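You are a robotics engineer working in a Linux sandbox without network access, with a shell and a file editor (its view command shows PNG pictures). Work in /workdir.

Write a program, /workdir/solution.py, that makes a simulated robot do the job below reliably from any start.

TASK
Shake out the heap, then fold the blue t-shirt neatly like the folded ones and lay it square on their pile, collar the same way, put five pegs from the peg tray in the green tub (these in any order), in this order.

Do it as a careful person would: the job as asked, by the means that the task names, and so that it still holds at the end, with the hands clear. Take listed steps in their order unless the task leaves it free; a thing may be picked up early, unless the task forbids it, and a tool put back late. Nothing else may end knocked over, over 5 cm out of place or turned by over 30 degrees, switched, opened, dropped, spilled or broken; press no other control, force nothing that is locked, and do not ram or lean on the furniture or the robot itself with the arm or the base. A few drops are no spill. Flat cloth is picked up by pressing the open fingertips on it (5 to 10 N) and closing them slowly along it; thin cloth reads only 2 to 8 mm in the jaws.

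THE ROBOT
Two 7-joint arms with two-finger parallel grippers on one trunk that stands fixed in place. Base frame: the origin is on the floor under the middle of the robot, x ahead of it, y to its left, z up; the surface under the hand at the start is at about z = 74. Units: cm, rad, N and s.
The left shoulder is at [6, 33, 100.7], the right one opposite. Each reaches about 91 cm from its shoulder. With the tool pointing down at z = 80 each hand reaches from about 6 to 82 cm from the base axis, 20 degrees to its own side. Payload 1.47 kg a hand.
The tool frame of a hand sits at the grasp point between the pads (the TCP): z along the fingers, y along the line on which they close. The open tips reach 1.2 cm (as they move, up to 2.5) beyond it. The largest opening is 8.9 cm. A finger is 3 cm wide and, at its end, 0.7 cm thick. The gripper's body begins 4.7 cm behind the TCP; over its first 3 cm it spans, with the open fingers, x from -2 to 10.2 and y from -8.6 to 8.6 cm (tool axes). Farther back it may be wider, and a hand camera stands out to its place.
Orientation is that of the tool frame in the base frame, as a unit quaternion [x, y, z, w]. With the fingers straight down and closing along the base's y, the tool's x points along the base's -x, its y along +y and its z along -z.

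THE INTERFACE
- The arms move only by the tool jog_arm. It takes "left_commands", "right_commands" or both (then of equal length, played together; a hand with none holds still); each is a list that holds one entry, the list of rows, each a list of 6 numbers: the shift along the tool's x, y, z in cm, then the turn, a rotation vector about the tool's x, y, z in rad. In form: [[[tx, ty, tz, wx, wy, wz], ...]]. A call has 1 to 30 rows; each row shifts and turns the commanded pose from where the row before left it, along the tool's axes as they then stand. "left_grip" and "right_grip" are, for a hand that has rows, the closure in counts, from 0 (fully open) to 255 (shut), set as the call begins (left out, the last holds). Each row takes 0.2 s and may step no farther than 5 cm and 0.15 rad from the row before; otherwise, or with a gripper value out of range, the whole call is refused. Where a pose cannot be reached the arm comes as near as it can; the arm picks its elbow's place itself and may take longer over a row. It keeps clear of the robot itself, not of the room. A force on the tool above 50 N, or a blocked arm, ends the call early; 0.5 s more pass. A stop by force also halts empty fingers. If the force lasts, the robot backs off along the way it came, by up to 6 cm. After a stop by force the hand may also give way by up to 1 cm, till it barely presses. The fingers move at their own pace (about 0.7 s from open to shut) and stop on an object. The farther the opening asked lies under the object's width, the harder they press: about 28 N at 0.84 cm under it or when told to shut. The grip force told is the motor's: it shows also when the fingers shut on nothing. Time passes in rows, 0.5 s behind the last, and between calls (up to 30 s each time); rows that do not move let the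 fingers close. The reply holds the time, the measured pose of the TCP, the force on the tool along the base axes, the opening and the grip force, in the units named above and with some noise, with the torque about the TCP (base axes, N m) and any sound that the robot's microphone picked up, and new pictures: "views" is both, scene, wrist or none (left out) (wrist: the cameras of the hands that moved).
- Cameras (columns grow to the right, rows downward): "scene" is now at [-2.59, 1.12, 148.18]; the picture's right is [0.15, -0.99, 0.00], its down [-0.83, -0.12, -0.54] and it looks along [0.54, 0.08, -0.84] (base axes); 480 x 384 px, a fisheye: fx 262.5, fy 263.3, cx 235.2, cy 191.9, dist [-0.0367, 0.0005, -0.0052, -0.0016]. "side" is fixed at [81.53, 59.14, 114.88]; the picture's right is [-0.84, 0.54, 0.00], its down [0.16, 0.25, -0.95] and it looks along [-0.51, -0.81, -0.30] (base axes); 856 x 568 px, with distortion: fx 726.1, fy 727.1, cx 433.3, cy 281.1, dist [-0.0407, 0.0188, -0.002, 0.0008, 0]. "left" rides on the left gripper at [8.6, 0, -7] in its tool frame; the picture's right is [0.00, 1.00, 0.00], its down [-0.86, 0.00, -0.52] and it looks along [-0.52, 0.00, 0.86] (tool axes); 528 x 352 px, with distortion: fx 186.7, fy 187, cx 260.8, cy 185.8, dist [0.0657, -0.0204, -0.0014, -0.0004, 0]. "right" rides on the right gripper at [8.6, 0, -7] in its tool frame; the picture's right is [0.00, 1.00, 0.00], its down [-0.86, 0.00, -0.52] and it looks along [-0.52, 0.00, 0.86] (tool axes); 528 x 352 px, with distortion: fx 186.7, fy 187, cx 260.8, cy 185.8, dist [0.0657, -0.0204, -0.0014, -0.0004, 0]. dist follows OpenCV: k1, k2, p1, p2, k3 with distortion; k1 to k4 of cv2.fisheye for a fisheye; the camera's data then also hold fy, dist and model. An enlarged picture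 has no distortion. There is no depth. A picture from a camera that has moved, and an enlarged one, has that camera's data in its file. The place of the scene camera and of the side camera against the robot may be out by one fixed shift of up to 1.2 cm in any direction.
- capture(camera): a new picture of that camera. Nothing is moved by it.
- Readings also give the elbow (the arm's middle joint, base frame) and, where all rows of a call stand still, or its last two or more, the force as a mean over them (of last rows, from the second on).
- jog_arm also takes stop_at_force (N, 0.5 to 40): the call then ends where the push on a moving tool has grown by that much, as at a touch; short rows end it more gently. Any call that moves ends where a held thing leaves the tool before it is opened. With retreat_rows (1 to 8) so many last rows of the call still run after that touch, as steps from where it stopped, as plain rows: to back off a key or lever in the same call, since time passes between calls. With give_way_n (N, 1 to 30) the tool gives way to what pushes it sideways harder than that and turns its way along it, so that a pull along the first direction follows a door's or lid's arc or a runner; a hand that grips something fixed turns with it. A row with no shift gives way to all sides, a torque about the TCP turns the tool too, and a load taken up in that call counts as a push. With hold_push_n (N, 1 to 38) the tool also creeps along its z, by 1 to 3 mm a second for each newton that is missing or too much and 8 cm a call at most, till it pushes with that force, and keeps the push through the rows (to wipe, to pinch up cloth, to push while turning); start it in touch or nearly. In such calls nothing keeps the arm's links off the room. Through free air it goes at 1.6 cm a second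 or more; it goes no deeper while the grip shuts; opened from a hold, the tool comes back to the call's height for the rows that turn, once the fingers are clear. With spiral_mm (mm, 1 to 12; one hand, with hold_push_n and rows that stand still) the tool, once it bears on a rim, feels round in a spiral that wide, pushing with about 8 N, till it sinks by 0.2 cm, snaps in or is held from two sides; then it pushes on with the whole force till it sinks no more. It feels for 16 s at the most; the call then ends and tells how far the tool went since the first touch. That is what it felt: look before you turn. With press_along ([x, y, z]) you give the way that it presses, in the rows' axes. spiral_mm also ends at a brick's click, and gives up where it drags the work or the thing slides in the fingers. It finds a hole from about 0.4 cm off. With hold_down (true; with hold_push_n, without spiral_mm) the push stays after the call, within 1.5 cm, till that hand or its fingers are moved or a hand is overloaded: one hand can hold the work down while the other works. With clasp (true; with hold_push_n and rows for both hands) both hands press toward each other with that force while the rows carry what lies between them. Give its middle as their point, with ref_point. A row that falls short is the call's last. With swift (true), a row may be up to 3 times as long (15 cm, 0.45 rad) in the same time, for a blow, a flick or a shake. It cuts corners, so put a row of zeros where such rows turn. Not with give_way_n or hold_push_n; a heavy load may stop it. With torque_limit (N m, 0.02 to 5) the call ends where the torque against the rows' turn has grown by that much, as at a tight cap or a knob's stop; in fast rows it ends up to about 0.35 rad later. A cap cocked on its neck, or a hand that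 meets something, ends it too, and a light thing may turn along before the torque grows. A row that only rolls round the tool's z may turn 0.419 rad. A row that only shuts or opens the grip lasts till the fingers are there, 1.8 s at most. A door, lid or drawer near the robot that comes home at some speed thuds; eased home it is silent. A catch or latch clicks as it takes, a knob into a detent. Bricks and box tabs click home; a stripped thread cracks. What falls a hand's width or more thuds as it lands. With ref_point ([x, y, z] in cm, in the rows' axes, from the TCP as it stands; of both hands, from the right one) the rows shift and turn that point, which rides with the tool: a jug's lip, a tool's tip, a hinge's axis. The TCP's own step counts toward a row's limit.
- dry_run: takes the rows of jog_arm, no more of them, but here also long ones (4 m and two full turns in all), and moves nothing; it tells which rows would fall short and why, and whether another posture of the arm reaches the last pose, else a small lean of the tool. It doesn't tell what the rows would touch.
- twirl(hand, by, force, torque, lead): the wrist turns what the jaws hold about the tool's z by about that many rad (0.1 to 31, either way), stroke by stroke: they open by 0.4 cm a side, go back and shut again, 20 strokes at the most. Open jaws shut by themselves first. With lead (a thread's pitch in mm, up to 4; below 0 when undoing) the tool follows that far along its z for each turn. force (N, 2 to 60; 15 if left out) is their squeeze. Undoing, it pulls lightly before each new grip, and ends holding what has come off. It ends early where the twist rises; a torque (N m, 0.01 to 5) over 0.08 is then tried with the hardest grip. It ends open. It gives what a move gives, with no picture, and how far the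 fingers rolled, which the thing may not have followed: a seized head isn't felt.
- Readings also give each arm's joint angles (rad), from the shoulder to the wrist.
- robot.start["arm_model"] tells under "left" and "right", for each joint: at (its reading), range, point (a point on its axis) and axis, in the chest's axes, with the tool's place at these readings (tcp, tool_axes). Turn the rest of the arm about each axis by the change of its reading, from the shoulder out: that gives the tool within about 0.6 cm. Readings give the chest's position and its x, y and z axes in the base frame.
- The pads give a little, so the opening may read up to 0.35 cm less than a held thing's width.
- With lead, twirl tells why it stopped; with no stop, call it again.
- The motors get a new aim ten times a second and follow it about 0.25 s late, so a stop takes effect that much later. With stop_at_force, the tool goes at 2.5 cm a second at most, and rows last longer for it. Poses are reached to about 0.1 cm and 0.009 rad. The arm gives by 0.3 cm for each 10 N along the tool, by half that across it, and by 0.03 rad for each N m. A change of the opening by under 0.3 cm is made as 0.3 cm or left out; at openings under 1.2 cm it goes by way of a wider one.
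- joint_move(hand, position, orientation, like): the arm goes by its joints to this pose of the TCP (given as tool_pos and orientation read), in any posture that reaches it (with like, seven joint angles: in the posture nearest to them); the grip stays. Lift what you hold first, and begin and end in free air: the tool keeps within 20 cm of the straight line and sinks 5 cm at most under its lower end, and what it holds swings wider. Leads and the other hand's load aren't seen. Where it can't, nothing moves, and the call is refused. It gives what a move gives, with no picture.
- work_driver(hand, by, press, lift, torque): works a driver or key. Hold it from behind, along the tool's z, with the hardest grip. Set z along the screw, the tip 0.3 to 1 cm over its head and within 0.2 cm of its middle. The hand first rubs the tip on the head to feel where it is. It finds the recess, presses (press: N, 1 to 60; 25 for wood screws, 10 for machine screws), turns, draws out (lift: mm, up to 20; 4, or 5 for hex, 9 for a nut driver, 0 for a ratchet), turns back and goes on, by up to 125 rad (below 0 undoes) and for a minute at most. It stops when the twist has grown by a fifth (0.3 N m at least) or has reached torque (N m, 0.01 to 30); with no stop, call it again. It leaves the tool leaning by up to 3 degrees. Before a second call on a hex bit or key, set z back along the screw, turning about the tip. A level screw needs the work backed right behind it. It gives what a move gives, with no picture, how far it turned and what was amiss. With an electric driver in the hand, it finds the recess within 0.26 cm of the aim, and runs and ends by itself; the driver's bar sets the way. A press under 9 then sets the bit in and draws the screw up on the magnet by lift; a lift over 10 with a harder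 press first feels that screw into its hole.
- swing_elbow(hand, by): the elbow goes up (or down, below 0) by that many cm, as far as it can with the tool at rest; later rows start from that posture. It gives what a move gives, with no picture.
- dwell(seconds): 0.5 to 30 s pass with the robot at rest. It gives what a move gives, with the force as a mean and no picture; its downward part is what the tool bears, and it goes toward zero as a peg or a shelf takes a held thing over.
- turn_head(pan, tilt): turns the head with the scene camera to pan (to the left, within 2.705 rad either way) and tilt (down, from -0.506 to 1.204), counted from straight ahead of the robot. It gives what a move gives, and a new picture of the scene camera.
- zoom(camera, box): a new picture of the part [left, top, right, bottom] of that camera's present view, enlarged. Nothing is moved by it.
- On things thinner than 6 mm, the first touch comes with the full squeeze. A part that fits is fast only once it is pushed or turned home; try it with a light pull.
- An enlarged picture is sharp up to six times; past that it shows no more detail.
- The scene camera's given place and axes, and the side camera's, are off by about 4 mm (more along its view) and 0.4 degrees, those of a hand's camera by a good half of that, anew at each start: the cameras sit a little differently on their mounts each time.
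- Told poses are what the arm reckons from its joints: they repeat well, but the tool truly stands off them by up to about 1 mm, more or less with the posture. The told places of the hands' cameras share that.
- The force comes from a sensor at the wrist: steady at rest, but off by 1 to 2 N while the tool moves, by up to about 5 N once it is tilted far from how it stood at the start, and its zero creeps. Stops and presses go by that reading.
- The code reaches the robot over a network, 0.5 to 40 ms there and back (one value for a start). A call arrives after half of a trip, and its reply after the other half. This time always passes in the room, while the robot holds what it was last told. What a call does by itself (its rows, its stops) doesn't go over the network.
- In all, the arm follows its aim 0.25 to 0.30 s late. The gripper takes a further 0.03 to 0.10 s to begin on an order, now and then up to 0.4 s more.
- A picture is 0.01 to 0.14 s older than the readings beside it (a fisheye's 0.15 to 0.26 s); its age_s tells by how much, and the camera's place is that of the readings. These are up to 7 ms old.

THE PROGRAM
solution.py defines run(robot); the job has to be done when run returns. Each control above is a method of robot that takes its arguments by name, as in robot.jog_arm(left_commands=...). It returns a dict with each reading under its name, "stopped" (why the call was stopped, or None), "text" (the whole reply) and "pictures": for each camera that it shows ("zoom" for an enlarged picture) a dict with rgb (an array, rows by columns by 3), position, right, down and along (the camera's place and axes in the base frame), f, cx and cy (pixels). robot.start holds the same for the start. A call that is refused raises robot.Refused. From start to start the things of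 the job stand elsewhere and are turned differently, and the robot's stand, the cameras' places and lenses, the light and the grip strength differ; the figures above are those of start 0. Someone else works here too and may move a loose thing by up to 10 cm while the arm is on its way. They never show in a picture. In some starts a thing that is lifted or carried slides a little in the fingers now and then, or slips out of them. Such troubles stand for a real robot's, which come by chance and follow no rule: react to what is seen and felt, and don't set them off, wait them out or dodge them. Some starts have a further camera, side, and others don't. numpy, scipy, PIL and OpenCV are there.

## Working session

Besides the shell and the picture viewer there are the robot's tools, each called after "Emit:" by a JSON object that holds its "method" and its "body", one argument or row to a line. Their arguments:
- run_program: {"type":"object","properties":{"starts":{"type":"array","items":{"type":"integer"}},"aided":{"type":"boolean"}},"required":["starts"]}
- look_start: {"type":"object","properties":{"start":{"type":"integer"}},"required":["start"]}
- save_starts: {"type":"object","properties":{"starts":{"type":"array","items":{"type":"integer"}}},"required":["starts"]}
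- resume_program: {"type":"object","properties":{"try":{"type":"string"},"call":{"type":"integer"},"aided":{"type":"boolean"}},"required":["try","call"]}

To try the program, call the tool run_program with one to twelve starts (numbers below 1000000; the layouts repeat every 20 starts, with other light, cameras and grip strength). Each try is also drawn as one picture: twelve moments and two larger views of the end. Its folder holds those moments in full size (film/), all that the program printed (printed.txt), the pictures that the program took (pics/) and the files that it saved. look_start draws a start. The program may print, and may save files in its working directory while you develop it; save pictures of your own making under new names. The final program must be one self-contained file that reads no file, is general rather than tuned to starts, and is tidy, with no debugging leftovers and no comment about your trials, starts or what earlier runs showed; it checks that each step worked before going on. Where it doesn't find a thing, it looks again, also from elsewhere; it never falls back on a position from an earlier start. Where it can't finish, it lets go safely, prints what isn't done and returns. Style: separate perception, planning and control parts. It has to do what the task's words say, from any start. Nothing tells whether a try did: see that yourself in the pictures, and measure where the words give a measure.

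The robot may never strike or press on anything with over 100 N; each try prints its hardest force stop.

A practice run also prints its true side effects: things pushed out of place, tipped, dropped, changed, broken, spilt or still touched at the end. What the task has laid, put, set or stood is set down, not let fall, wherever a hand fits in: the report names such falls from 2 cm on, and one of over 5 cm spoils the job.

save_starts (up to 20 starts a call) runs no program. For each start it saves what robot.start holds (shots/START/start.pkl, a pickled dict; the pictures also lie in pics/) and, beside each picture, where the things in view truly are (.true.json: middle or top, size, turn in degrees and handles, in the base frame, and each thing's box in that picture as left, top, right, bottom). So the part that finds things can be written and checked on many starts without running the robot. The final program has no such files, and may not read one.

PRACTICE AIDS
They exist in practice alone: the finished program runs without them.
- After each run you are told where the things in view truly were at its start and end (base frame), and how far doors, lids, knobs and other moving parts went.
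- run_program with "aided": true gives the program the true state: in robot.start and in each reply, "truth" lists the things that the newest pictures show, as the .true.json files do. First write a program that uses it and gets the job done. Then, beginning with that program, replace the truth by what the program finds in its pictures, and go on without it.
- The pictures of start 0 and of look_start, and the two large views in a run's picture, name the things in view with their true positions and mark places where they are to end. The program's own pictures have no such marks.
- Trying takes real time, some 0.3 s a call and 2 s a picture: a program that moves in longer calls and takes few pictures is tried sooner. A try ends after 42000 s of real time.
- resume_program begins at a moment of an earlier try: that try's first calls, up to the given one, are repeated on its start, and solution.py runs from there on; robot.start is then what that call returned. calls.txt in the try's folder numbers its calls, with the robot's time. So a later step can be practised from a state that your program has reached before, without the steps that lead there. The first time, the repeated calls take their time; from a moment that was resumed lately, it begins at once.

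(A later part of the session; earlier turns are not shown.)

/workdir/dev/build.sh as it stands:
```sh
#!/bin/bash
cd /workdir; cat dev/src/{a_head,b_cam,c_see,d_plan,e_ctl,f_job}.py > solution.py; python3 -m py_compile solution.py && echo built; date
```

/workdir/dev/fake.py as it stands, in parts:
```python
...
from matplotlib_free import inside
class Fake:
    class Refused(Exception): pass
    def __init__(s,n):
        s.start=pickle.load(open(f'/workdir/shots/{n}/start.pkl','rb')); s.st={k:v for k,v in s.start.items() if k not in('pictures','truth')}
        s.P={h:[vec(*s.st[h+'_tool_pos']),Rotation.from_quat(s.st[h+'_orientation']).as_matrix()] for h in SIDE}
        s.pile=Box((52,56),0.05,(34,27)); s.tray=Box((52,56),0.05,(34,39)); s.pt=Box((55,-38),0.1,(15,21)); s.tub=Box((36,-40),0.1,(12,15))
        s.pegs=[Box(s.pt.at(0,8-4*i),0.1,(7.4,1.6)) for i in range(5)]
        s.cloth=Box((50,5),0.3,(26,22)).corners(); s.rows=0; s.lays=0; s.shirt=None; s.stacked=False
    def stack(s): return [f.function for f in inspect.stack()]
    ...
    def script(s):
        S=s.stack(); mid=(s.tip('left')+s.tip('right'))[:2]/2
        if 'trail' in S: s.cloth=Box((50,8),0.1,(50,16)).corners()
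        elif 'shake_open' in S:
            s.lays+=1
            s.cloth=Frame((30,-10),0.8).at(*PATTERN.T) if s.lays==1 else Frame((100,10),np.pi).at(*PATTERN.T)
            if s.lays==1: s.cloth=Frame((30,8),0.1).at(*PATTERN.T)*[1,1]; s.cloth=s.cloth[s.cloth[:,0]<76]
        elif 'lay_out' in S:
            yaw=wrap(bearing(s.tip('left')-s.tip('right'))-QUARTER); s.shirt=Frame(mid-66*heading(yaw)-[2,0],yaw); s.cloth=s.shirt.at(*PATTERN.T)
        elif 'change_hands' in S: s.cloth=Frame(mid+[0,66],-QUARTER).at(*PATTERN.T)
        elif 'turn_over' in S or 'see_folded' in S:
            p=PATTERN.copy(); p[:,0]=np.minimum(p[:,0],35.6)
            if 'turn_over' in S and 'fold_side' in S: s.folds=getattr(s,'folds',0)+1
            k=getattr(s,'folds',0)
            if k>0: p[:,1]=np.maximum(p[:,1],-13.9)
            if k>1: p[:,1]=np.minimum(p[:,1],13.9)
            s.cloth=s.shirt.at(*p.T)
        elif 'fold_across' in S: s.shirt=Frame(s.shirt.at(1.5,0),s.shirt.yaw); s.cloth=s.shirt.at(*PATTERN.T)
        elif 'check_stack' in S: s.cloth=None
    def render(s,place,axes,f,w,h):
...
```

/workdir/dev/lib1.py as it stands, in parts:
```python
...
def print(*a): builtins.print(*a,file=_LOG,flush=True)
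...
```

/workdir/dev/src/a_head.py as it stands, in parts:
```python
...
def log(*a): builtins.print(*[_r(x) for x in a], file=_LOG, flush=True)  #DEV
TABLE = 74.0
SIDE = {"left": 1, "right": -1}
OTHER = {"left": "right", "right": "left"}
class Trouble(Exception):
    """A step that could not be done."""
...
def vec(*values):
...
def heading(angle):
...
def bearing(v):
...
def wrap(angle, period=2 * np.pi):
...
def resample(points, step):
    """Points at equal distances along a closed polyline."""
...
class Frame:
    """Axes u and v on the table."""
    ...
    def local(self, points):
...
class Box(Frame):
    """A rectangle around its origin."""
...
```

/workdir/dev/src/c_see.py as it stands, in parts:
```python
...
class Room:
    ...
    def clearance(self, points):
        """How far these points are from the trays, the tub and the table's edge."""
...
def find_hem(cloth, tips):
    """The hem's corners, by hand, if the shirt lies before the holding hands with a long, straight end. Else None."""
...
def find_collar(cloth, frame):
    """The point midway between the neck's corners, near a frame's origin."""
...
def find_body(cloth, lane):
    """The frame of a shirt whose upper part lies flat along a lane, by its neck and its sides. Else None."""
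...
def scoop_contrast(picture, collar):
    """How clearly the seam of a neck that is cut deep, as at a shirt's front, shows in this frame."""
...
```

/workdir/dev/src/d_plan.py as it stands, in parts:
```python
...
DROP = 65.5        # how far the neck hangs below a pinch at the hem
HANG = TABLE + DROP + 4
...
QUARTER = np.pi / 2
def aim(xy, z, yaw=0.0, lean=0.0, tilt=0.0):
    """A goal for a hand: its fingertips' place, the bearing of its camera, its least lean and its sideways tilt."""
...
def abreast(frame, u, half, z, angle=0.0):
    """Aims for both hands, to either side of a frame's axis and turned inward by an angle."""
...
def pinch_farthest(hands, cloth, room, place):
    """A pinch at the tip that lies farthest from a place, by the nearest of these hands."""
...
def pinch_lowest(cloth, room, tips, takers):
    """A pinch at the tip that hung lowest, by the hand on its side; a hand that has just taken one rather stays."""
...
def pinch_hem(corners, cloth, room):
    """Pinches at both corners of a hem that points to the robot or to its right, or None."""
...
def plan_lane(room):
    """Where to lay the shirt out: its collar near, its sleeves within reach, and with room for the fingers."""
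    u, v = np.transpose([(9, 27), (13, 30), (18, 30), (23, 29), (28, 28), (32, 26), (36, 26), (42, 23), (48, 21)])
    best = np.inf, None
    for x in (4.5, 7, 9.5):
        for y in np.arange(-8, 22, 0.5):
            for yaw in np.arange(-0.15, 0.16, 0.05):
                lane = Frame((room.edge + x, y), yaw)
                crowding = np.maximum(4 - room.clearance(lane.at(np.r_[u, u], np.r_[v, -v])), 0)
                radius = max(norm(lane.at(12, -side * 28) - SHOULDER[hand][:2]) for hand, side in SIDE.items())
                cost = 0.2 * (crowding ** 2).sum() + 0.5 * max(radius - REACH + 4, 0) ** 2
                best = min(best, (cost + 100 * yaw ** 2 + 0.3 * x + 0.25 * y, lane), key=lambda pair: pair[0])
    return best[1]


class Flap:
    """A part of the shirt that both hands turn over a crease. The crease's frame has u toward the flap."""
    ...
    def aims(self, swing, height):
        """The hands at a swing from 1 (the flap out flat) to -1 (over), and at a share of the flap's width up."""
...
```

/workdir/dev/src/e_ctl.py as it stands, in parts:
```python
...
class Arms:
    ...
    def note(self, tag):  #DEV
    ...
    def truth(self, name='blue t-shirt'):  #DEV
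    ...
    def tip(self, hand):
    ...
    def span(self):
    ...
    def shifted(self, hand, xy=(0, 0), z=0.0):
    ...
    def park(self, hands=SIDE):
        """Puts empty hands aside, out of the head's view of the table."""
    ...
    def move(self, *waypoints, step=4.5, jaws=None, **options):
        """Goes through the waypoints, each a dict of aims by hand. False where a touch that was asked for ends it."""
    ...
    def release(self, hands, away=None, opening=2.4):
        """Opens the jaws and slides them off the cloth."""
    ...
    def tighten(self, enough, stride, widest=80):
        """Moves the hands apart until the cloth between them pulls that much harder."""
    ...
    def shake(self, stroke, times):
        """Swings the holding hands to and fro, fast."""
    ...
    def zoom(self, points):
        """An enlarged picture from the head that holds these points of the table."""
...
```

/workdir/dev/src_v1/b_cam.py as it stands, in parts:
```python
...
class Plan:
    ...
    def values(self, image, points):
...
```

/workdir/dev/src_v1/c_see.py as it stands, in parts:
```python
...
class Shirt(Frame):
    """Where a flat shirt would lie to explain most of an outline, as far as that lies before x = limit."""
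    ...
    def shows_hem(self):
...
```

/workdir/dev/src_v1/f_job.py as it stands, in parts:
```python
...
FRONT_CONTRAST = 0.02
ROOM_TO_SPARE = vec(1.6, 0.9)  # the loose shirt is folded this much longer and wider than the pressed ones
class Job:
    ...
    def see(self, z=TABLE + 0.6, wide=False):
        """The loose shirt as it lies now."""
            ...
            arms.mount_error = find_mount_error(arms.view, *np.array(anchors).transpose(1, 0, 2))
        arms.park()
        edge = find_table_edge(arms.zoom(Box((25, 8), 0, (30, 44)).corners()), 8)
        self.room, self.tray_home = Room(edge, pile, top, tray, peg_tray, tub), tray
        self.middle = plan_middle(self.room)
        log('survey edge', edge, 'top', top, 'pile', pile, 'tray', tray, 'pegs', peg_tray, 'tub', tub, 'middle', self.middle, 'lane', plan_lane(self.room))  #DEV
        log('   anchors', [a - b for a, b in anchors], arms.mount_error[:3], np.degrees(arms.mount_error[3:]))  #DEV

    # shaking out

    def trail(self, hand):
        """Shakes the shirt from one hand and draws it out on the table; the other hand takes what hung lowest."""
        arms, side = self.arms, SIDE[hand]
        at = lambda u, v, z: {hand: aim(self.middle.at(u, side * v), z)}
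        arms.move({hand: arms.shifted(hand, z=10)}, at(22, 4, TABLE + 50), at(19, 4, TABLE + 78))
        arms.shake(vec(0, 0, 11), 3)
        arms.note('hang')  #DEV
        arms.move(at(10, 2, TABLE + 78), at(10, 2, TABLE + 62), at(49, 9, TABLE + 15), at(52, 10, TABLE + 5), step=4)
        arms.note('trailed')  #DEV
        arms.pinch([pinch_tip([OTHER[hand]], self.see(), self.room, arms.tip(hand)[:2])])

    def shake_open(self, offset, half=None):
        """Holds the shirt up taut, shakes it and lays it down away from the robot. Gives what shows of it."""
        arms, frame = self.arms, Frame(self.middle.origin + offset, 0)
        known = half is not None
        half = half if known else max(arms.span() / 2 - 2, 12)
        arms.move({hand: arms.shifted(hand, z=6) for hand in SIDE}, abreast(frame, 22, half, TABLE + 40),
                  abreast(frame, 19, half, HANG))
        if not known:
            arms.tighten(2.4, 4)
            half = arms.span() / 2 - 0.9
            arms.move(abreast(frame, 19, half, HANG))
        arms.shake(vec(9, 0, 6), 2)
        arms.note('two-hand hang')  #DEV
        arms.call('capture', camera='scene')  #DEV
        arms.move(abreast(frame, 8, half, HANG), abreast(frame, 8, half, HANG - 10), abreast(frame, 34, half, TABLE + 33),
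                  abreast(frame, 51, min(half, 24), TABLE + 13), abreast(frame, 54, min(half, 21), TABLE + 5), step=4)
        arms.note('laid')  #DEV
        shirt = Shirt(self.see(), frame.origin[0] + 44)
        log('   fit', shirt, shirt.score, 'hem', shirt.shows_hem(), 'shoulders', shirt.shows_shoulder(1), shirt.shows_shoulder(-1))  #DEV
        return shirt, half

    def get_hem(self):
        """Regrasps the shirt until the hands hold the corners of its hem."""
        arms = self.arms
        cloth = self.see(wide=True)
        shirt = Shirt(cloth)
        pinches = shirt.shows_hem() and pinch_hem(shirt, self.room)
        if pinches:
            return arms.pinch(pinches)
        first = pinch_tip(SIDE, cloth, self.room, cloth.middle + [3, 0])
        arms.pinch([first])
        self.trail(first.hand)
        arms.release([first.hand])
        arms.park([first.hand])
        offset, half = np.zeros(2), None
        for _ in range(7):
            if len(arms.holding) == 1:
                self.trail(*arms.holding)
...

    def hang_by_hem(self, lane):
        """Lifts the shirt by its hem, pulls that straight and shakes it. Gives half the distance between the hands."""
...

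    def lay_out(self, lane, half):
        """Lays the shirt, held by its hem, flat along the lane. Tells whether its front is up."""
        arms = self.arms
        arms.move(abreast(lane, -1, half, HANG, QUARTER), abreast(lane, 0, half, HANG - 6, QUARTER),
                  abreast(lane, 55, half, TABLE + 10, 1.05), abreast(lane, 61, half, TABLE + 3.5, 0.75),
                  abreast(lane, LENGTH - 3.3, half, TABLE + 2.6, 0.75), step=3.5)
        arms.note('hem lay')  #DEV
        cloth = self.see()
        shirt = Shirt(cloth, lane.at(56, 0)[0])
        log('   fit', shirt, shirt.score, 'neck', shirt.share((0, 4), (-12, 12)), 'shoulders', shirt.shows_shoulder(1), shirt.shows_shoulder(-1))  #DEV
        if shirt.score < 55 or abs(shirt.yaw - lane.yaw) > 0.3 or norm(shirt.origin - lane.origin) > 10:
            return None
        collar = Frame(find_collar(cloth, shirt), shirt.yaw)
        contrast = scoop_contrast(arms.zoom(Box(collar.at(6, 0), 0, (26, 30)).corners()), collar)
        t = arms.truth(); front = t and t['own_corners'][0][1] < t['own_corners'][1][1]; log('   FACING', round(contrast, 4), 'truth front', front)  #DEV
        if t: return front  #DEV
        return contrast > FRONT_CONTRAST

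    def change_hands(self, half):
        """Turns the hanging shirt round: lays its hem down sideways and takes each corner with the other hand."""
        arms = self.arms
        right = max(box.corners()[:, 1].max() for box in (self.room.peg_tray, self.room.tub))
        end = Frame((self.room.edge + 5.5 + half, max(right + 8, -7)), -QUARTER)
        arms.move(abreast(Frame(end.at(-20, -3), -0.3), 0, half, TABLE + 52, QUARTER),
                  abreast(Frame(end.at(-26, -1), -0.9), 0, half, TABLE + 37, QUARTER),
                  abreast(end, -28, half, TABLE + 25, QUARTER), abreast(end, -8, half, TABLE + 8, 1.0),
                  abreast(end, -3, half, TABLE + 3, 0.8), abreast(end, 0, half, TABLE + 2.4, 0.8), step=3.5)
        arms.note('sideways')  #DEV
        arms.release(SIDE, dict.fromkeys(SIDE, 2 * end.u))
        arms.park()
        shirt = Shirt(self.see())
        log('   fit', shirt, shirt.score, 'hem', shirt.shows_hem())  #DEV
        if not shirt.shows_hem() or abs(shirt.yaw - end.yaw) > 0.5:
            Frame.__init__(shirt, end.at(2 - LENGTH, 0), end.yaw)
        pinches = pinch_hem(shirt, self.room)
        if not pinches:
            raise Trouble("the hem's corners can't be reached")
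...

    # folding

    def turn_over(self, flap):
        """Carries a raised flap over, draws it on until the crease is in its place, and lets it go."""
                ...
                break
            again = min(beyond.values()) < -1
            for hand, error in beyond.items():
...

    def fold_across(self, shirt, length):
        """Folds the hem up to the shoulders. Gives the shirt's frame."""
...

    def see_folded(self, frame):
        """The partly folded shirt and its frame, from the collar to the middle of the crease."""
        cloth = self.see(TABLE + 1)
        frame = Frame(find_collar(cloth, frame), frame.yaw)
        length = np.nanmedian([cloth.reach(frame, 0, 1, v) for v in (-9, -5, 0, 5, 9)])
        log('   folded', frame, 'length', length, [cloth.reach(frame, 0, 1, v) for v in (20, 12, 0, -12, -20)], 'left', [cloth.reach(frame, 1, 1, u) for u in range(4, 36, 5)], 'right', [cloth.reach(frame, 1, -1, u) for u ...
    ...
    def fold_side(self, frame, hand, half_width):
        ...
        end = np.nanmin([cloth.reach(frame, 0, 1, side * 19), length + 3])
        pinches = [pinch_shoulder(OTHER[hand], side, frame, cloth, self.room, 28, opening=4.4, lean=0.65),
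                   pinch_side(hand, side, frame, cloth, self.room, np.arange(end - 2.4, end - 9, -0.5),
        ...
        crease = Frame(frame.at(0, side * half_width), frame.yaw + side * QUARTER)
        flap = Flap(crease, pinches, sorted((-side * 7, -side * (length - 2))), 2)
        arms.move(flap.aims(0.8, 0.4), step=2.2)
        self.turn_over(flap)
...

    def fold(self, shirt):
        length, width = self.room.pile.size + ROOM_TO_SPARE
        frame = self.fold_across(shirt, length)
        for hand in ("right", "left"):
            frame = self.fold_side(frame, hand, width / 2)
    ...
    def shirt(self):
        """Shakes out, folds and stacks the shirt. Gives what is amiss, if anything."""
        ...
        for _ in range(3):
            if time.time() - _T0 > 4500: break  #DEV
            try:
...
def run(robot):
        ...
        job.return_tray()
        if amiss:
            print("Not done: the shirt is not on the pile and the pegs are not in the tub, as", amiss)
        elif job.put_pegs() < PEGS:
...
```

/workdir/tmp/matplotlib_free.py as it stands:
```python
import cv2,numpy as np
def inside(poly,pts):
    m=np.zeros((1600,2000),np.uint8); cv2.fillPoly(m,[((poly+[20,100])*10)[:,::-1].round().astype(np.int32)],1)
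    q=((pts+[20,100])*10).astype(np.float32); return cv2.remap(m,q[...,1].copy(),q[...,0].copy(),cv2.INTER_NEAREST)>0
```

```bash
cd /workdir && python3 - <<'EOF'
def between(s,a,b,new):
    i=s.index(a); j=s.index(b,i) if b else len(s); return s[:i]+new+s[j:]
def sub(s,a,b):
    assert s.count(a)==1,(a,s.count(a)); return s.replace(a,b)
p='/workdir/dev/src/d_plan.py'; s=open(p).read()
s=sub(s,'''room.clearance(lane.at(np.r_[u, u], np.r_[v, -v])), 0)''','''room.clearance(lane.at(u, np.outer([1, 0.7, -0.7, -1], v))), 0)''')
s=sub(s,'0.2 * (crowding ** 2).sum()','0.3 * (crowding ** 2).sum()')
open(p,'w').write(s)

p='/workdir/dev/src/f_job.py'; s=open(p).read()
s=between(s,'    # shaking out','    def hang_by_hem','''    # shaking out

    def trail(self, hand):
        """Shakes the shirt from one hand and draws it out on the table, so that what hung lowest lies nearest."""
        arms, side = self.arms, SIDE[hand]
        start = Frame((self.room.edge, min(self.middle.origin[1], 5) if hand == "left" else self.middle.origin[1]), 0)
        at = lambda frame, u, v, z: {hand: aim(frame.at(u, side * v), TABLE + z)}
        arms.move({hand: arms.shifted(hand, z=10)}, at(self.middle, 22, 4, 50), at(self.middle, 19, 4, 78))
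        arms.shake(vec(0, 0, 11), 3)
        arms.note('hang')  #DEV
        arms.move(at(start, 10, 1, 77), at(self.middle, 48, 11, 41), at(self.middle, 55, 13, 20), step=4)

    def take_far_end(self, hand):
        """With one hand holding the shirt, the other takes the part that is farthest from it."""
        self.trail(hand)
        self.arms.note('trailed')  #DEV
        self.arms.pinch([pinch_farthest([OTHER[hand]], self.see(), self.room, self.arms.tip(hand)[:2])])

    def take_ends(self):
        """Picks the heap up and gets each hand on a far end of the shirt."""
        arms = self.arms
        cloth = self.see(wide=True)
        first = pinch_farthest(SIDE, cloth, self.room, cloth.middle + [3, 0])
        arms.pinch([first])
        self.trail(first.hand)
        arms.move({first.hand: arms.shifted(first.hand, z=-15)})
        held = arms.tip(first.hand)[:2]
        arms.release([first.hand])
        arms.park()
        arms.note('trailed')  #DEV
        second = pinch_farthest(SIDE, self.see(), self.room, held)
        arms.pinch([second])
        self.take_far_end(second.hand)

    def shake_open(self, offset=(0, 0)):
        """Holds the shirt up taut, shakes it and lays it down away from the robot, without letting go."""
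        arms, frame = self.arms, Frame(self.middle.origin + offset, 0)
        half = np.clip(arms.span() / 2 - 2, 12, 21)
        arms.move({hand: arms.shifted(hand, z=6) for hand in SIDE}, abreast(frame, 22, half, TABLE + 40),
                  abreast(frame, 19, half, HANG))
        arms.tighten(2.4, 4)
        half = arms.span() / 2 - 0.9
        arms.move(abreast(frame, 19, half, HANG))
        arms.shake(vec(9, 0, 6), 2)
        arms.note('two-hand hang')  #DEV
        arms.move(abreast(frame, 8, half, HANG), abreast(frame, 8, half, HANG - 10), abreast(frame, 34, half, TABLE + 33),
                  abreast(frame, 51, min(half, 24), TABLE + 13), abreast(frame, 54, min(half, 21), TABLE + 5), step=4)
        arms.note('laid')  #DEV

    def take_hem(self):
        """Shakes the shirt open and regrasps it, round by round, until the hands have the corners of its hem."""
        arms, takers, offset = self.arms, [], np.zeros(2)
        for _ in range(10):
            if time.time() - _T0 > 6000: raise Trouble('DEV front end took too long')  #DEV
            self.shake_open(offset)
            cloth, tips = self.see(), {hand: arms.tip(hand)[:2] for hand in SIDE}
            corners = find_hem(cloth, tips)
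            pinches = corners and pinch_hem(corners, cloth, self.room)
            log('   next', 'HEM' if pinches else 'hem out of reach' if corners else 'lowest')  #DEV
            if pinches:
                arms.release(SIDE)
                return arms.pinch(pinches)
            if corners and not offset.any():
                offset = np.clip(self.middle.at(19, 0) - np.mean(list(corners.values()), 0), [-4, -8], [4, 8])
                continue
            pinch, offset = pinch_lowest(cloth, self.room, tips, takers), np.zeros(2)
            takers.append(pinch.hand)
            start_afresh = len(takers) % 4 == 0
            arms.release(SIDE if start_afresh else [pinch.hand])
            arms.park([OTHER[pinch.hand]] if start_afresh else [])
            arms.pinch([pinch])
            if start_afresh:
                self.take_far_end(pinch.hand)
        raise Trouble("the shirt's hem did not come out")

''')
s=between(s,'    def lay_out','    def change_hands','''    def lay_out(self, lane, half):
        """Lays the upper part of the shirt, held by its hem, along the lane. Gives its frame if it lies flat."""
        arms = self.arms
        arms.move(abreast(lane, -3, half, HANG, QUARTER), abreast(lane, -2, half, HANG - 6, QUARTER),
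                  abreast(lane, 49, half, TABLE + 14, 1.05), step=3.5)
        arms.note('hem lay')  #DEV
        body = find_body(self.see(), lane)
        return body if body and half > 18.5 and body.origin[0] > self.room.edge else None

    def front_is_up(self, body):
        contrast = scoop_contrast(self.arms.zoom(Box(body.at(6, 0), 0, (26, 30)).corners()), body)
        t = self.arms.truth(); front = t and t['own_corners'][0][1] < t['own_corners'][1][1]; log('   FACING', f'{contrast:.4f}', 'truth front', front)  #DEV
        if t: return front  #DEV
        return contrast > FRONT_CONTRAST

''')
s=between(s,"        shirt = Shirt(self.see())\n        log('   fit', shirt, shirt.score, 'hem', shirt.shows_hem())","    # folding",'''        cloth = self.see()
        corners = {hand: cloth.tip(end.u - side * end.v, end.at(1.5, -side * (half + 0.5)), 6) for hand, side in SIDE.items()}
        pinches = all(corner is not None for corner in corners.values()) and pinch_hem(corners, cloth, self.room)
        if not pinches:
            raise Trouble("the hem's corners can't be reached")
        arms.pinch(pinches)

    def spread(self):
        """Shakes the heap out and lays the shirt on its front, collar near, still held by its hem. Gives its frame."""
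        arms, lane = self.arms, plan_lane(self.room)
        self.take_ends()
        self.take_hem()
        failures = 0
        for _ in range(7):
            if time.time() - _T0 > 7800: raise Trouble('DEV front end took too long')  #DEV
            half = self.hang_by_hem(lane)
            body = self.lay_out(Frame(lane.at(1.5 * (failures % 2), 0), lane.yaw), half)
            if body is None:
                failures += 1
                if failures % 2 == 0:
                    self.take_hem()
            elif self.front_is_up(body):
                arms.move(abreast(lane, 40, half, TABLE + 32, QUARTER), abreast(lane, 21, half, HANG - 6, QUARTER))
                self.change_hands(half)
            else:
                return body
        raise Trouble("the shirt did not come to lie flat")

''')
s=sub(s,'again = min(beyond.values()) < -1','again = bool(min(beyond.values()) < -1)')
s=between(s,'    def fold_across','    def see_folded','''    def fold_across(self, body, length):
        """Folds the hem, which the hands hold, back to the shoulders."""
        arms = self.arms
        grips = {hand: aim(body.at(DROP, body.local(arms.tip(hand)[:2])[1] - side * 0.3), TABLE, body.yaw - side * 1.05)
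                 for hand, side in SIDE.items()}
        flap = Flap(Frame(body.at(length, 0), body.yaw), grips, (-19, 19), 10.5)
        arms.move(flap.aims(0.4, 0.65), step=2.5)
        self.turn_over(flap)
        arms.note('crossed')  #DEV

''')
s=sub(s,'''        frame = Frame(find_collar(cloth, frame), frame.yaw)
        length = np''','''        collar = find_collar(cloth, frame)
        if collar is None:
            log('   NO COLLAR'); collar = frame.origin  #DEV
        if collar is None:  #DEV
            raise Trouble("the collar is not in sight")
        frame = Frame(collar, frame.yaw)
        length = np''')
s=sub(s,'cloth, self.room, 28, opening=4.4, lean=0.65)','cloth, self.room, 29, opening=4.4, lean=0.65)')
s=sub(s,'''        flap = Flap(crease, pinches, sorted((-side * 7, -side * (length - 2))), 2)
''','''        grips = {pinch.hand: pinch.aim - vec(*1.8 * abs(pinch.outward @ crease.u) * crease.u, 0, 0, 0, 0) for pinch in pinches}
        flap = Flap(crease, grips, sorted((-side * 7, -side * (length - 2))), 2)
''')
s=sub(s,'''    def fold(self, shirt):
        length, width = self.room.pile.size + ROOM_TO_SPARE
        frame = self.fold_across(shirt, length)
''','''    def fold(self, frame):
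        length, width = self.room.pile.size + ROOM_TO_SPARE
        self.fold_across(frame, length)
''')
s=sub(s,"if time.time() - _T0 > 4500: break  #DEV","if time.time() - _T0 > 3500: break  #DEV")
s=sub(s,'''        if amiss:
            print("Not done: the shirt''','''        if time.time() - _T0 > 10300: return log('DEV no pegs', amiss)  #DEV
        if amiss: log('DEV pegs anyway', amiss); amiss = None  #DEV
        if amiss:
            print("Not done: the shirt''')
open(p,'w').write(s)
EOF
grep -n "LENGTH\|PATTERN\|Shirt" dev/src/*.py; python3 tmp/v10.py | tail -12
```

```text
0 27.2 <[31.7  8.5] 2.9 > clear sleeve [3.8, 2.3] crease [7.9, 10.6] radius 79
1 27.2 <[31.7 12.5] 5.7 > clear sleeve [2.5, 1.2] crease [6.8, 10.0] radius 82
2 26.8 <[31.3 12. ] 2.9 > clear sleeve [4.4, 2.0] crease [8.7, 11.6] radius 82
3 27.2 <[31.7 -3.5] 8.6 > clear sleeve [1.9, 1.0] crease [6.3, 4.9] radius 75
4 26.6 <[36.1 10. ] 8.6 > clear sleeve [4.4, 3.6] crease [8.5, 16.1] radius 82
5 22.2 <[26.7  8. ] 0.0 > clear sleeve [5.1, 4.8] crease [9.6, 10.9] radius 76
6 22.2 <[31.7  1. ] 8.6 > clear sleeve [6.0, 2.4] crease [9.4, 15.9] radius 72
7 21.8 <[26.3  2.5] 5.7 > clear sleeve [3.0, 0.6] crease [7.6, 11.5] radius 71
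8 27.4 <[36.9  7.5] 2.9 > clear sleeve [4.5, 3.7] crease [8.9, 12.4] radius 81
9 27.0 <[34.  10.5] 5.7 > clear sleeve [5.2, 3.9] crease [7.4, 13.9] radius 82
10 22.2 <[29.2  7. ] 5.7 > clear sleeve [3.6, 2.8] crease [9.0, 12.1] radius 76
11 27.2 <[31.7  0.5] -5.7 > clear sleeve [1.7, 2.8] crease [10.7, 5.5] radius 72
```

```bash
cd /workdir && python3 - <<'EOF'
def between(s,a,b,new):
    i=s.index(a); j=s.index(b,i) if b else len(s); return s[:i]+new+s[j:]
def sub(s,a,b):
    assert s.count(a)==1,(a,s.count(a)); return s.replace(a,b)
p='/workdir/dev/src/f_job.py'; s=open(p).read()
s=sub(s,'''        self.take_ends()
        self.take_hem()
''','''        foot = Frame(lane.at(self.room.edge - lane.origin[0], 0), lane.yaw)
        self.take_ends()
        self.take_hem()
''')
s=sub(s,'half = self.hang_by_hem(lane)','half = self.hang_by_hem(foot)')
s=sub(s,'abreast(lane, 40, half, TABLE + 32, QUARTER), abreast(lane, 21, half, HANG - 6, QUARTER)','abreast(foot, 43, half, TABLE + 31, QUARTER), abreast(foot, 24, half, HANG - 6, QUARTER)')
open(p,'w').write(s)
p='/workdir/dev/fake.py'; s=open(p).read()
s=sub(s,"class Fake:","""HP=[(2.2, 0), (1.6, 4), (0, 7.3), (1.8, 9.5), (6.3, 21), (17,33), (28, 28.7), (26.5, 23.3),(68, 23.3)]
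PATTERN=resample(np.array([(u, -v) for u, v in HP] + HP[:0:-1]), 0.7)
class Fake:""")
s=between(s,"        if 'trail' in S: s.cloth","        elif 'change_hands' in S","""        if 'take_far_end' in S or ('take_ends' in S and s.st['clock']>45): s.cloth=Box((50,8),0.1,(44,16)).corners()
        elif 'take_hem' in S:
            s.lays+=1
            s.cloth=Frame((104,10),np.pi).at(*PATTERN.T)
            if s.lays<(6 if len(sys.argv)>1 else 2): s.cloth=np.array([(78,30),(78,-10),(55,-12),(38,0.)])
        elif 'lay_out' in S:
            yaw=wrap(bearing(s.tip('left')-s.tip('right'))-QUARTER); s.shirt=Frame(mid-48*heading(yaw),yaw); s.cloth=s.shirt.at(*PATTERN.T)
""")
s=between(s,"        elif 'fold_across' in S: s.shirt","        elif 'check_stack'","")
s=sub(s,"p[:,0]=np.minimum(p[:,0],35.6)","s.n=getattr(s,'n',0)+1; p[:,0]=np.minimum(p[:,0],{1:38,2:34}.get(s.n,35.6))")
open(p,'w').write(s)
EOF
dev/build.sh && python3 dev/fake.py 2>&1 | cut -c1-230 | grep -v "^   span"
```

```text
built
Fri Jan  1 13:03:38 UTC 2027
survey edge 24.0 top 78.4 pile <[52. 56.] 2.9 [34.1 27.2]> tray <[52. 56.] 0.0 [36.1 36.9]> pegs <[ 55. -38.] 2.9 [15.  21.2]> tub <[ 35.9 -40. ] 5.7 [12.  15.1]> middle <[24.   5.2] 0.0 > lane <[28.5  3.5] 2.9 >
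   anchors [array([ 0. , -0.1,  0. ]), array([0., 0., 0.])] [-0.1  0.   0.1] [0. 0. 0.]
   pinch [['left', array([36.1, 10.8]), -118.44, 0.0, 0.07]]
[27 29.8s 5] shut L [36.1 10.8 75.4] 0.5 [ 0.9 -6.5  4.1] R [ 42. -32. 102.] 8.88 [-0.9  6.5 -4.1] j1j3 [0.3 0.3] [0. 0.]
[29 38.6s 5] hang L [ 43.    9.2 152. ] 0.5 [ -0.3 -12.1 -14.7] R [ 42. -32. 102.] 8.88 [ 0.3 12.1 14.7] j1j3 [0.3 0.3] [0. 0.]
[35 52.6s 5] trailed L [ 42.  48. 102.] 2.44 [ -0.  -31.2  -0. ] R [ 42. -32. 102.] 8.88 [ 0.  31.2  0. ] j1j3 [-0.2 -0.2] [0. 0.]
   pinch [['right', array([30.1, -0.3]), 135.36, 0.0, -0.07]]
[40 59.8s 6] shut L [ 42.  48. 102.] 2.44 [ -2.6 -10.6  -5.8] R [30.1 -0.3 75.4] 0.5 [ 2.6 10.6  5.8] j1j3 [-0.2 -0.2] [0.4 0.5]
[43 69.5s 6] hang L [ 42.  48. 102.] 2.44 [  0.3 -15.   16.1] R [ 42.9   1.2 152. ] 0.5 [ -0.3  15.  -16.1] j1j3 [-0.2 -0.2] [0.4 0.5]
[45 77.7s 6] trailed L [ 42.  48. 102.] 2.44 [ 11.6 -17.5  -2.5] R [78.9 -7.8 94. ] 0.5 [-11.6  17.5   2.5] j1j3 [-0.2 -0.2] [0.4 0.5]
   pinch [['left', array([28.9, 12.5]), -124.11, 0.0, 0.07]]
[50 84.9s 6] shut L [28.9 12.5 75.4] 0.5 [11.3 -4.6  4.2] R [78.9 -7.8 94. ] 0.5 [-11.3   4.6  -4.2] j1j3 [0.4 0.3] [0.4 0.5]
[60 101.9s 7] two-hand hang L [ 43.   35.4 143.5] 0.5 [-0.  -0.2 -0. ] R [ 43.  -24.9 143.5] 0.5 [0.  0.2 0. ] j1j3 [0.4 0.3] [0.4 0.5]
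[62 109.3s 7] laid L [78.  26.2 79. ] 0.5 [ 0. -0.  0.] R [ 78.  -15.7  79. ] 0.5 [-0.  0. -0.] j1j3 [0.4 0.3] [0.4 0.5]
   next lowest
   pinch [['right', array([40.2, -0.1]), 87.06, 0.0, -0.07]]
[69 118.1s 7] shut L [78.  26.2 79. ] 0.5 [-3.4 -2.4 -0.3] R [40.2 -0.1 75.4] 0.5 [3.4 2.4 0.3] j1j3 [0.4 0.3] [0.3 0.5]
[79 135.5s 7] two-hand hang L [ 43.   35.4 143.5] 0.5 [-0.  -0.2 -0. ] R [ 43.  -24.9 143.5] 0.5 [0.  0.2 0. ] j1j3 [0.4 0.3] [0.3 0.5]
[81 142.9s 7] laid L [78.  26.2 79. ] 0.5 [ 0. -0.  0.] R [ 78.  -15.7  79. ] 0.5 [-0.  0. -0.] j1j3 [0.4 0.3] [0.3 0.5]
   next HEM
   pinch [['left', array([37. , 32.1]), -134.9, 0.0, 0.07], ['right', array([ 37.1, -12. ]), 135.1, 0.0, -0.07]]
[89 154.2s 8] shut L [37.  32.1 75.4] 0.5 [ 0.  -2.5 -0. ] R [ 37.1 -12.   75.4] 0.5 [-0.   2.5  0. ] j1j3 [ 0. -0.] [0.3 0.3]
[97 168.2s 8] hem hang L [ 42.8  27.5 143.5] 0.5 [ 0.  -0.5 -0. ] R [ 45.1 -19.  143.5] 0.5 [-0.   0.5  0. ] j1j3 [ 0. -0.] [0.3 0.3]
[100 176.2s 8] hem lay L [76.3 29.2 88. ] 0.5 [ 0.2 -4.5  0. ] R [ 78.6 -17.3  88. ] 0.5 [-0.2  4.5 -0. ] j1j3 [ 0. -0.] [0.3 0.3]
   collar match 0.98 [29.4  3.5]
   body <[29.4  3.5] 2.9 > width 46.7 shoulders [32.59, 32.69]
   FACING 0.0013 truth front None
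   beyond [1.9 1.9 1.9 1.9 1.9 1.9 2.  1.9 1.9 1.8 1.9 1.9 1.9 2.  2.  1.9 2.  1.9 2. ]
   overshoot {'left': 1.94, 'right': 1.92} further {'left': -10.5, 'right': -10.5} tension 8.01
   beyond [-2.1 -2.1 -2.1 -2.1 -2.  -2.1 -2.  -2.  -2.  -2.2 -2.1 -2.  -2.1 -2.  -2.  -2.1 -2.  -2.1 -2.1]
   overshoot {'left': -2.04, 'right': -2.07} further {'left': -7.2, 'right': -7.24} tension 8.01
   beyond [-0.5 -0.5 -0.4 -0.5 -0.5 -0.5 -0.5 -0.4 -0.4 -0.5 -0.5 -0.5 -0.4 -0.5 -0.4 -0.5 -0.5 -0.4 -0.5]
   overshoot {'left': -0.44, 'right': -0.46} further {'left': -12.67, 'right': -12.76} tension 8.04
[116 199.7s 11] crossed L [ 42.  48. 102.] 2.25 [ -0.  -31.2  -0. ] R [ 42. -32. 102.] 2.25 [ 0.  31.2  0. ] j1j3 [-0.2 -0.2] [0. 0.]
   collar match 0.98 [29.2  3.5]
   folded <[29.2  3.5] 2.9 > length 35.53 [35.56, 35.51, 35.49, 35.5, 35.51] left [17.25, 24.71, 30.28, 32.26, 30.31, 23.21, 23.21] right [17.07, 24.89, 30.51, 32.36, 30.44, 23.11, 23.22]
   pinch [['left', array([ 44.4, -23.9]), -47.39, 0.65, 0.2], ['right', array([ 63.4, -17.1]), 2.92, 0.0, 0.07]]
[122 209.4s 11] shut L [ 44.4 -23.9  76.4] 0.5 [ 0.  0. -0.] R [ 63.4 -17.1  75.5] 0.5 [-0. -0.  0.] j1j3 [0.6 0.5] [0.1 0.1]
   beyond [-0.2 -0.3 -0.3 -0.3 -0.3 -0.3 -0.2 -0.2 -0.1 -0.2 -0.1 -0.3 -0.2 -0.3]
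   overshoot {'left': -0.24, 'right': -0.21} further {'left': -2, 'right': -2} tension 0.0
[131 223.4s 12] side right L [ 42.  48. 102.] 2.25 [ -0.  -31.2  -0. ] R [ 42. -32. 102.] 2.25 [ 0.  31.2  0. ] j1j3 [-0.2 -0.2] [0. 0.]
   collar match 0.98 [29.3  3.5]
   folded <[29.3  3.5] 2.9 > length 35.5 [35.53, 35.45, 35.48, 35.46, nan] left [16.95, 24.83, 30.39, 32.21, 30.41, 23.21, 23.22] right [13.8, 13.8, 13.8, 13.81, 13.96, 13.8, 13.82]
   pinch [['right', array([41.8, 32.6]), 52.78, 0.65, -0.2], ['left', array([61.2, 27.5]), 2.92, 0.0, -0.07]]
[137 233.1s 12] shut L [61.2 27.5 75.5] 0.5 [-0.  0.  0.] R [41.8 32.6 76.4] 0.5 [ 0. -0. -0.] j1j3 [0. 0.] [0.7 0.5]
   beyond [-0.2 -0.2 -0.3 -0.2 -0.2 -0.2 -0.2 -0.3 -0.2 -0.2 -0.2 -0.2 -0.3 -0.2]
   overshoot {'right': -0.22, 'left': -0.23} further {'left': -2, 'right': -2} tension 0.0
[146 246.3s 13] side left L [ 42.  48. 102.] 2.25 [ -0.  -31.2  -0. ] R [ 42. -32. 102.] 2.25 [ 0.  31.2  0. ] j1j3 [-0.2 -0.2] [0. 0.]
   collar match 0.98 [29.2  3.5]
   folded <[29.2  3.5] 2.9 > length 35.53 [nan, 35.48, 35.51, 35.49, nan] left [13.75, 13.82, 13.82, 13.79, 13.78, 13.78, 13.83] right [13.8, 13.8, 13.8, 13.81, 13.96, 13.8, 13.82]
   pile <[52. 56.] 2.9 [34.1 27.2]> tray <[52. 56.] -0.0 [36.1 36.9]>
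[153 254.0s 14] rim L [52.  37.6 74.5] 0.5 [ -3.6 -25.4  10. ] R [ 42. -32. 102.] 2.25 [  3.6  25.4 -10. ] j1j3 [0.  0.1] [0. 0.]
   pile <[41.9 42.5] 2.9 [34.2 27.4]> tray <[41.9 42.5] 5.7 [36.2 37.1]>
   collar match 0.98 [29.2  3.6]
   folded <[29.2  3.6] 2.8 > length 35.5 [nan, 35.46, 35.5, 35.51, nan] left [13.72, 13.77, 13.78, 13.79, 13.8, 13.81, 13.88] right [13.83, 13.82, 13.81, 13.8, 13.94, 13.77, 13.77]
   pinch [['left', array([62.7, 16.8]), 92.78, 0.0, 0.07], ['right', array([63.9, -6.3]), -87.22, 0.0, -0.07]]
[165 273.6s 15] shut L [62.7 16.8 76. ] 0.5 [ 0. -0. -0.] R [63.9 -6.3 76. ] 0.5 [-0.  0.  0.] j1j3 [0.2 0.1] [0.3 0.2]
[166 277.9s 15] packet hang L [ 50.2  16.  117.9] 0.5 [ 0. -0. -0.] R [ 51.3  -6.7 117.9] 0.5 [-0.  0.  0.] j1j3 [0.2 0.1] [0.3 0.2]
[168 282.3s 15] above L [ 58.9  54.8 116.9] 0.5 [ 0. -0. -0.] R [ 60.   32.1 116.9] 0.5 [-0.  0.  0.] j1j3 [0.2 0.1] [0.3 0.2]
[170 284.4s 15] touch L [ 51.4  54.4 107.4] 0.5 [ 0. -0. -0.] R [ 52.5  31.7 107.4] 0.5 [-0.  0.  0.] j1j3 [0.2 0.1] [0.3 0.2]
[172 288.9s 15] laid L [24.8 53.1 80.4] 0.5 [ 0. -0. -0.] R [26.  30.4 80.4] 0.5 [-0.  0.  0.] j1j3 [0.2 0.1] [0.3 0.2]
[182 297.8s 16] stacked L [ 48.9  42.9 110.4] 8.0 [ -2.5 -27.4  -3.1] R [ 42. -32. 102.] 3.22 [ 2.5 27.4  3.1] j1j3 [-0.1 -0.1] [0. 0.]
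None []
   STACK far,left,near,right [-0.1 -0.6 -1.6 -0.7] <[42.7 42.6] 2.9 [32.5 26.1]>
[186 303.0s 16] rim L [43.8 24.1 74.5] 0.5 [ -0.5 -15.4   7.5] R [ 42. -32. 102.] 3.22 [ 0.5 15.4 -7.5] j1j3 [0.2 0.3] [0. 0.]
   FAKE peg off [-0. -0.]
[194 312.9s 16] peg L [54.2 34.2 88. ] 2.37 [  0.  -19.3  -4. ] R [ 54.2 -30.   74.8] 1.56 [-0.  19.3  4. ] j1j3 [0.2 0.3] [0. 0.]
[199 317.5s 16] in tub L [54.2 34.2 88. ] 2.37 [ -7.  -29.9  -5.1] R [ 36.3 -42.6  74.8] 1.56 [ 7.  29.9  5.1] j1j3 [0.2 0.3] [0. 0.]
   FAKE peg off [-0. -0.]
[206 324.3s 16] peg L [54.2 34.2 88. ] 2.37 [  0.1 -22.4  -4.3] R [ 54.6 -34.   74.8] 1.56 [-0.1 22.4  4.3] j1j3 [0.2 0.3] [-0. -0.]
[211 328.9s 17] in tub L [54.2 34.2 88. ] 2.37 [ -6.7 -26.   -4.8] R [ 35.7 -37.4  74.8] 1.56 [ 6.7 26.   4.8] j1j3 [0.2 0.3] [-0. -0.]
   FAKE peg off [ 0. -0.]
[218 335.7s 17] peg L [54.2 34.2 88. ] 2.37 [  0.3 -25.5  -4.7] R [ 55.  -38.   74.8] 1.56 [-0.3 25.5  4.7] j1j3 [0.2 0.3] [-0.  -0.1]
[223 340.3s 17] in tub L [54.2 34.2 88. ] 2.37 [ -6.8 -28.   -5. ] R [ 36.  -40.   74.8] 1.56 [ 6.8 28.   5. ] j1j3 [0.2 0.3] [-0.  -0.1]
   FAKE peg off [-0. -0.]
[230 347.1s 17] peg L [54.2 34.2 88. ] 2.37 [  0.5 -28.7  -5. ] R [ 55.4 -42.   74.8] 1.56 [-0.5 28.7  5. ] j1j3 [0.2 0.3] [-0.1 -0.1]
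[235 351.7s 17] in tub L [54.2 34.2 88. ] 2.37 [ -6.9 -29.   -5.1] R [ 36.1 -41.3  74.8] 1.56 [ 6.9 29.   5.1] j1j3 [0.2 0.3] [-0.1 -0.1]
   FAKE peg off [-0. -0.]
[242 358.5s 18] peg L [54.2 34.2 88. ] 2.37 [  0.6 -31.8  -5.2] R [ 55.8 -46.   74.8] 1.56 [-0.6 31.8  5.2] j1j3 [0.2 0.3] [-0.1 -0.1]
[247 363.1s 18] in tub L [54.2 34.2 88. ] 2.37 [ -6.8 -27.   -4.9] R [ 35.9 -38.7  74.8] 1.56 [ 6.8 27.   4.9] j1j3 [0.2 0.3] [-0.1 -0.1]
[251 369.9s 18] end L [ 42.  48. 102.] 2.37 [ -0.  -31.2  -0. ] R [ 42. -32. 102.] 2.66 [ 0.  31.2  0. ] j1j3 [-0.2 -0.2] [0. 0.]
rows 369.9
```

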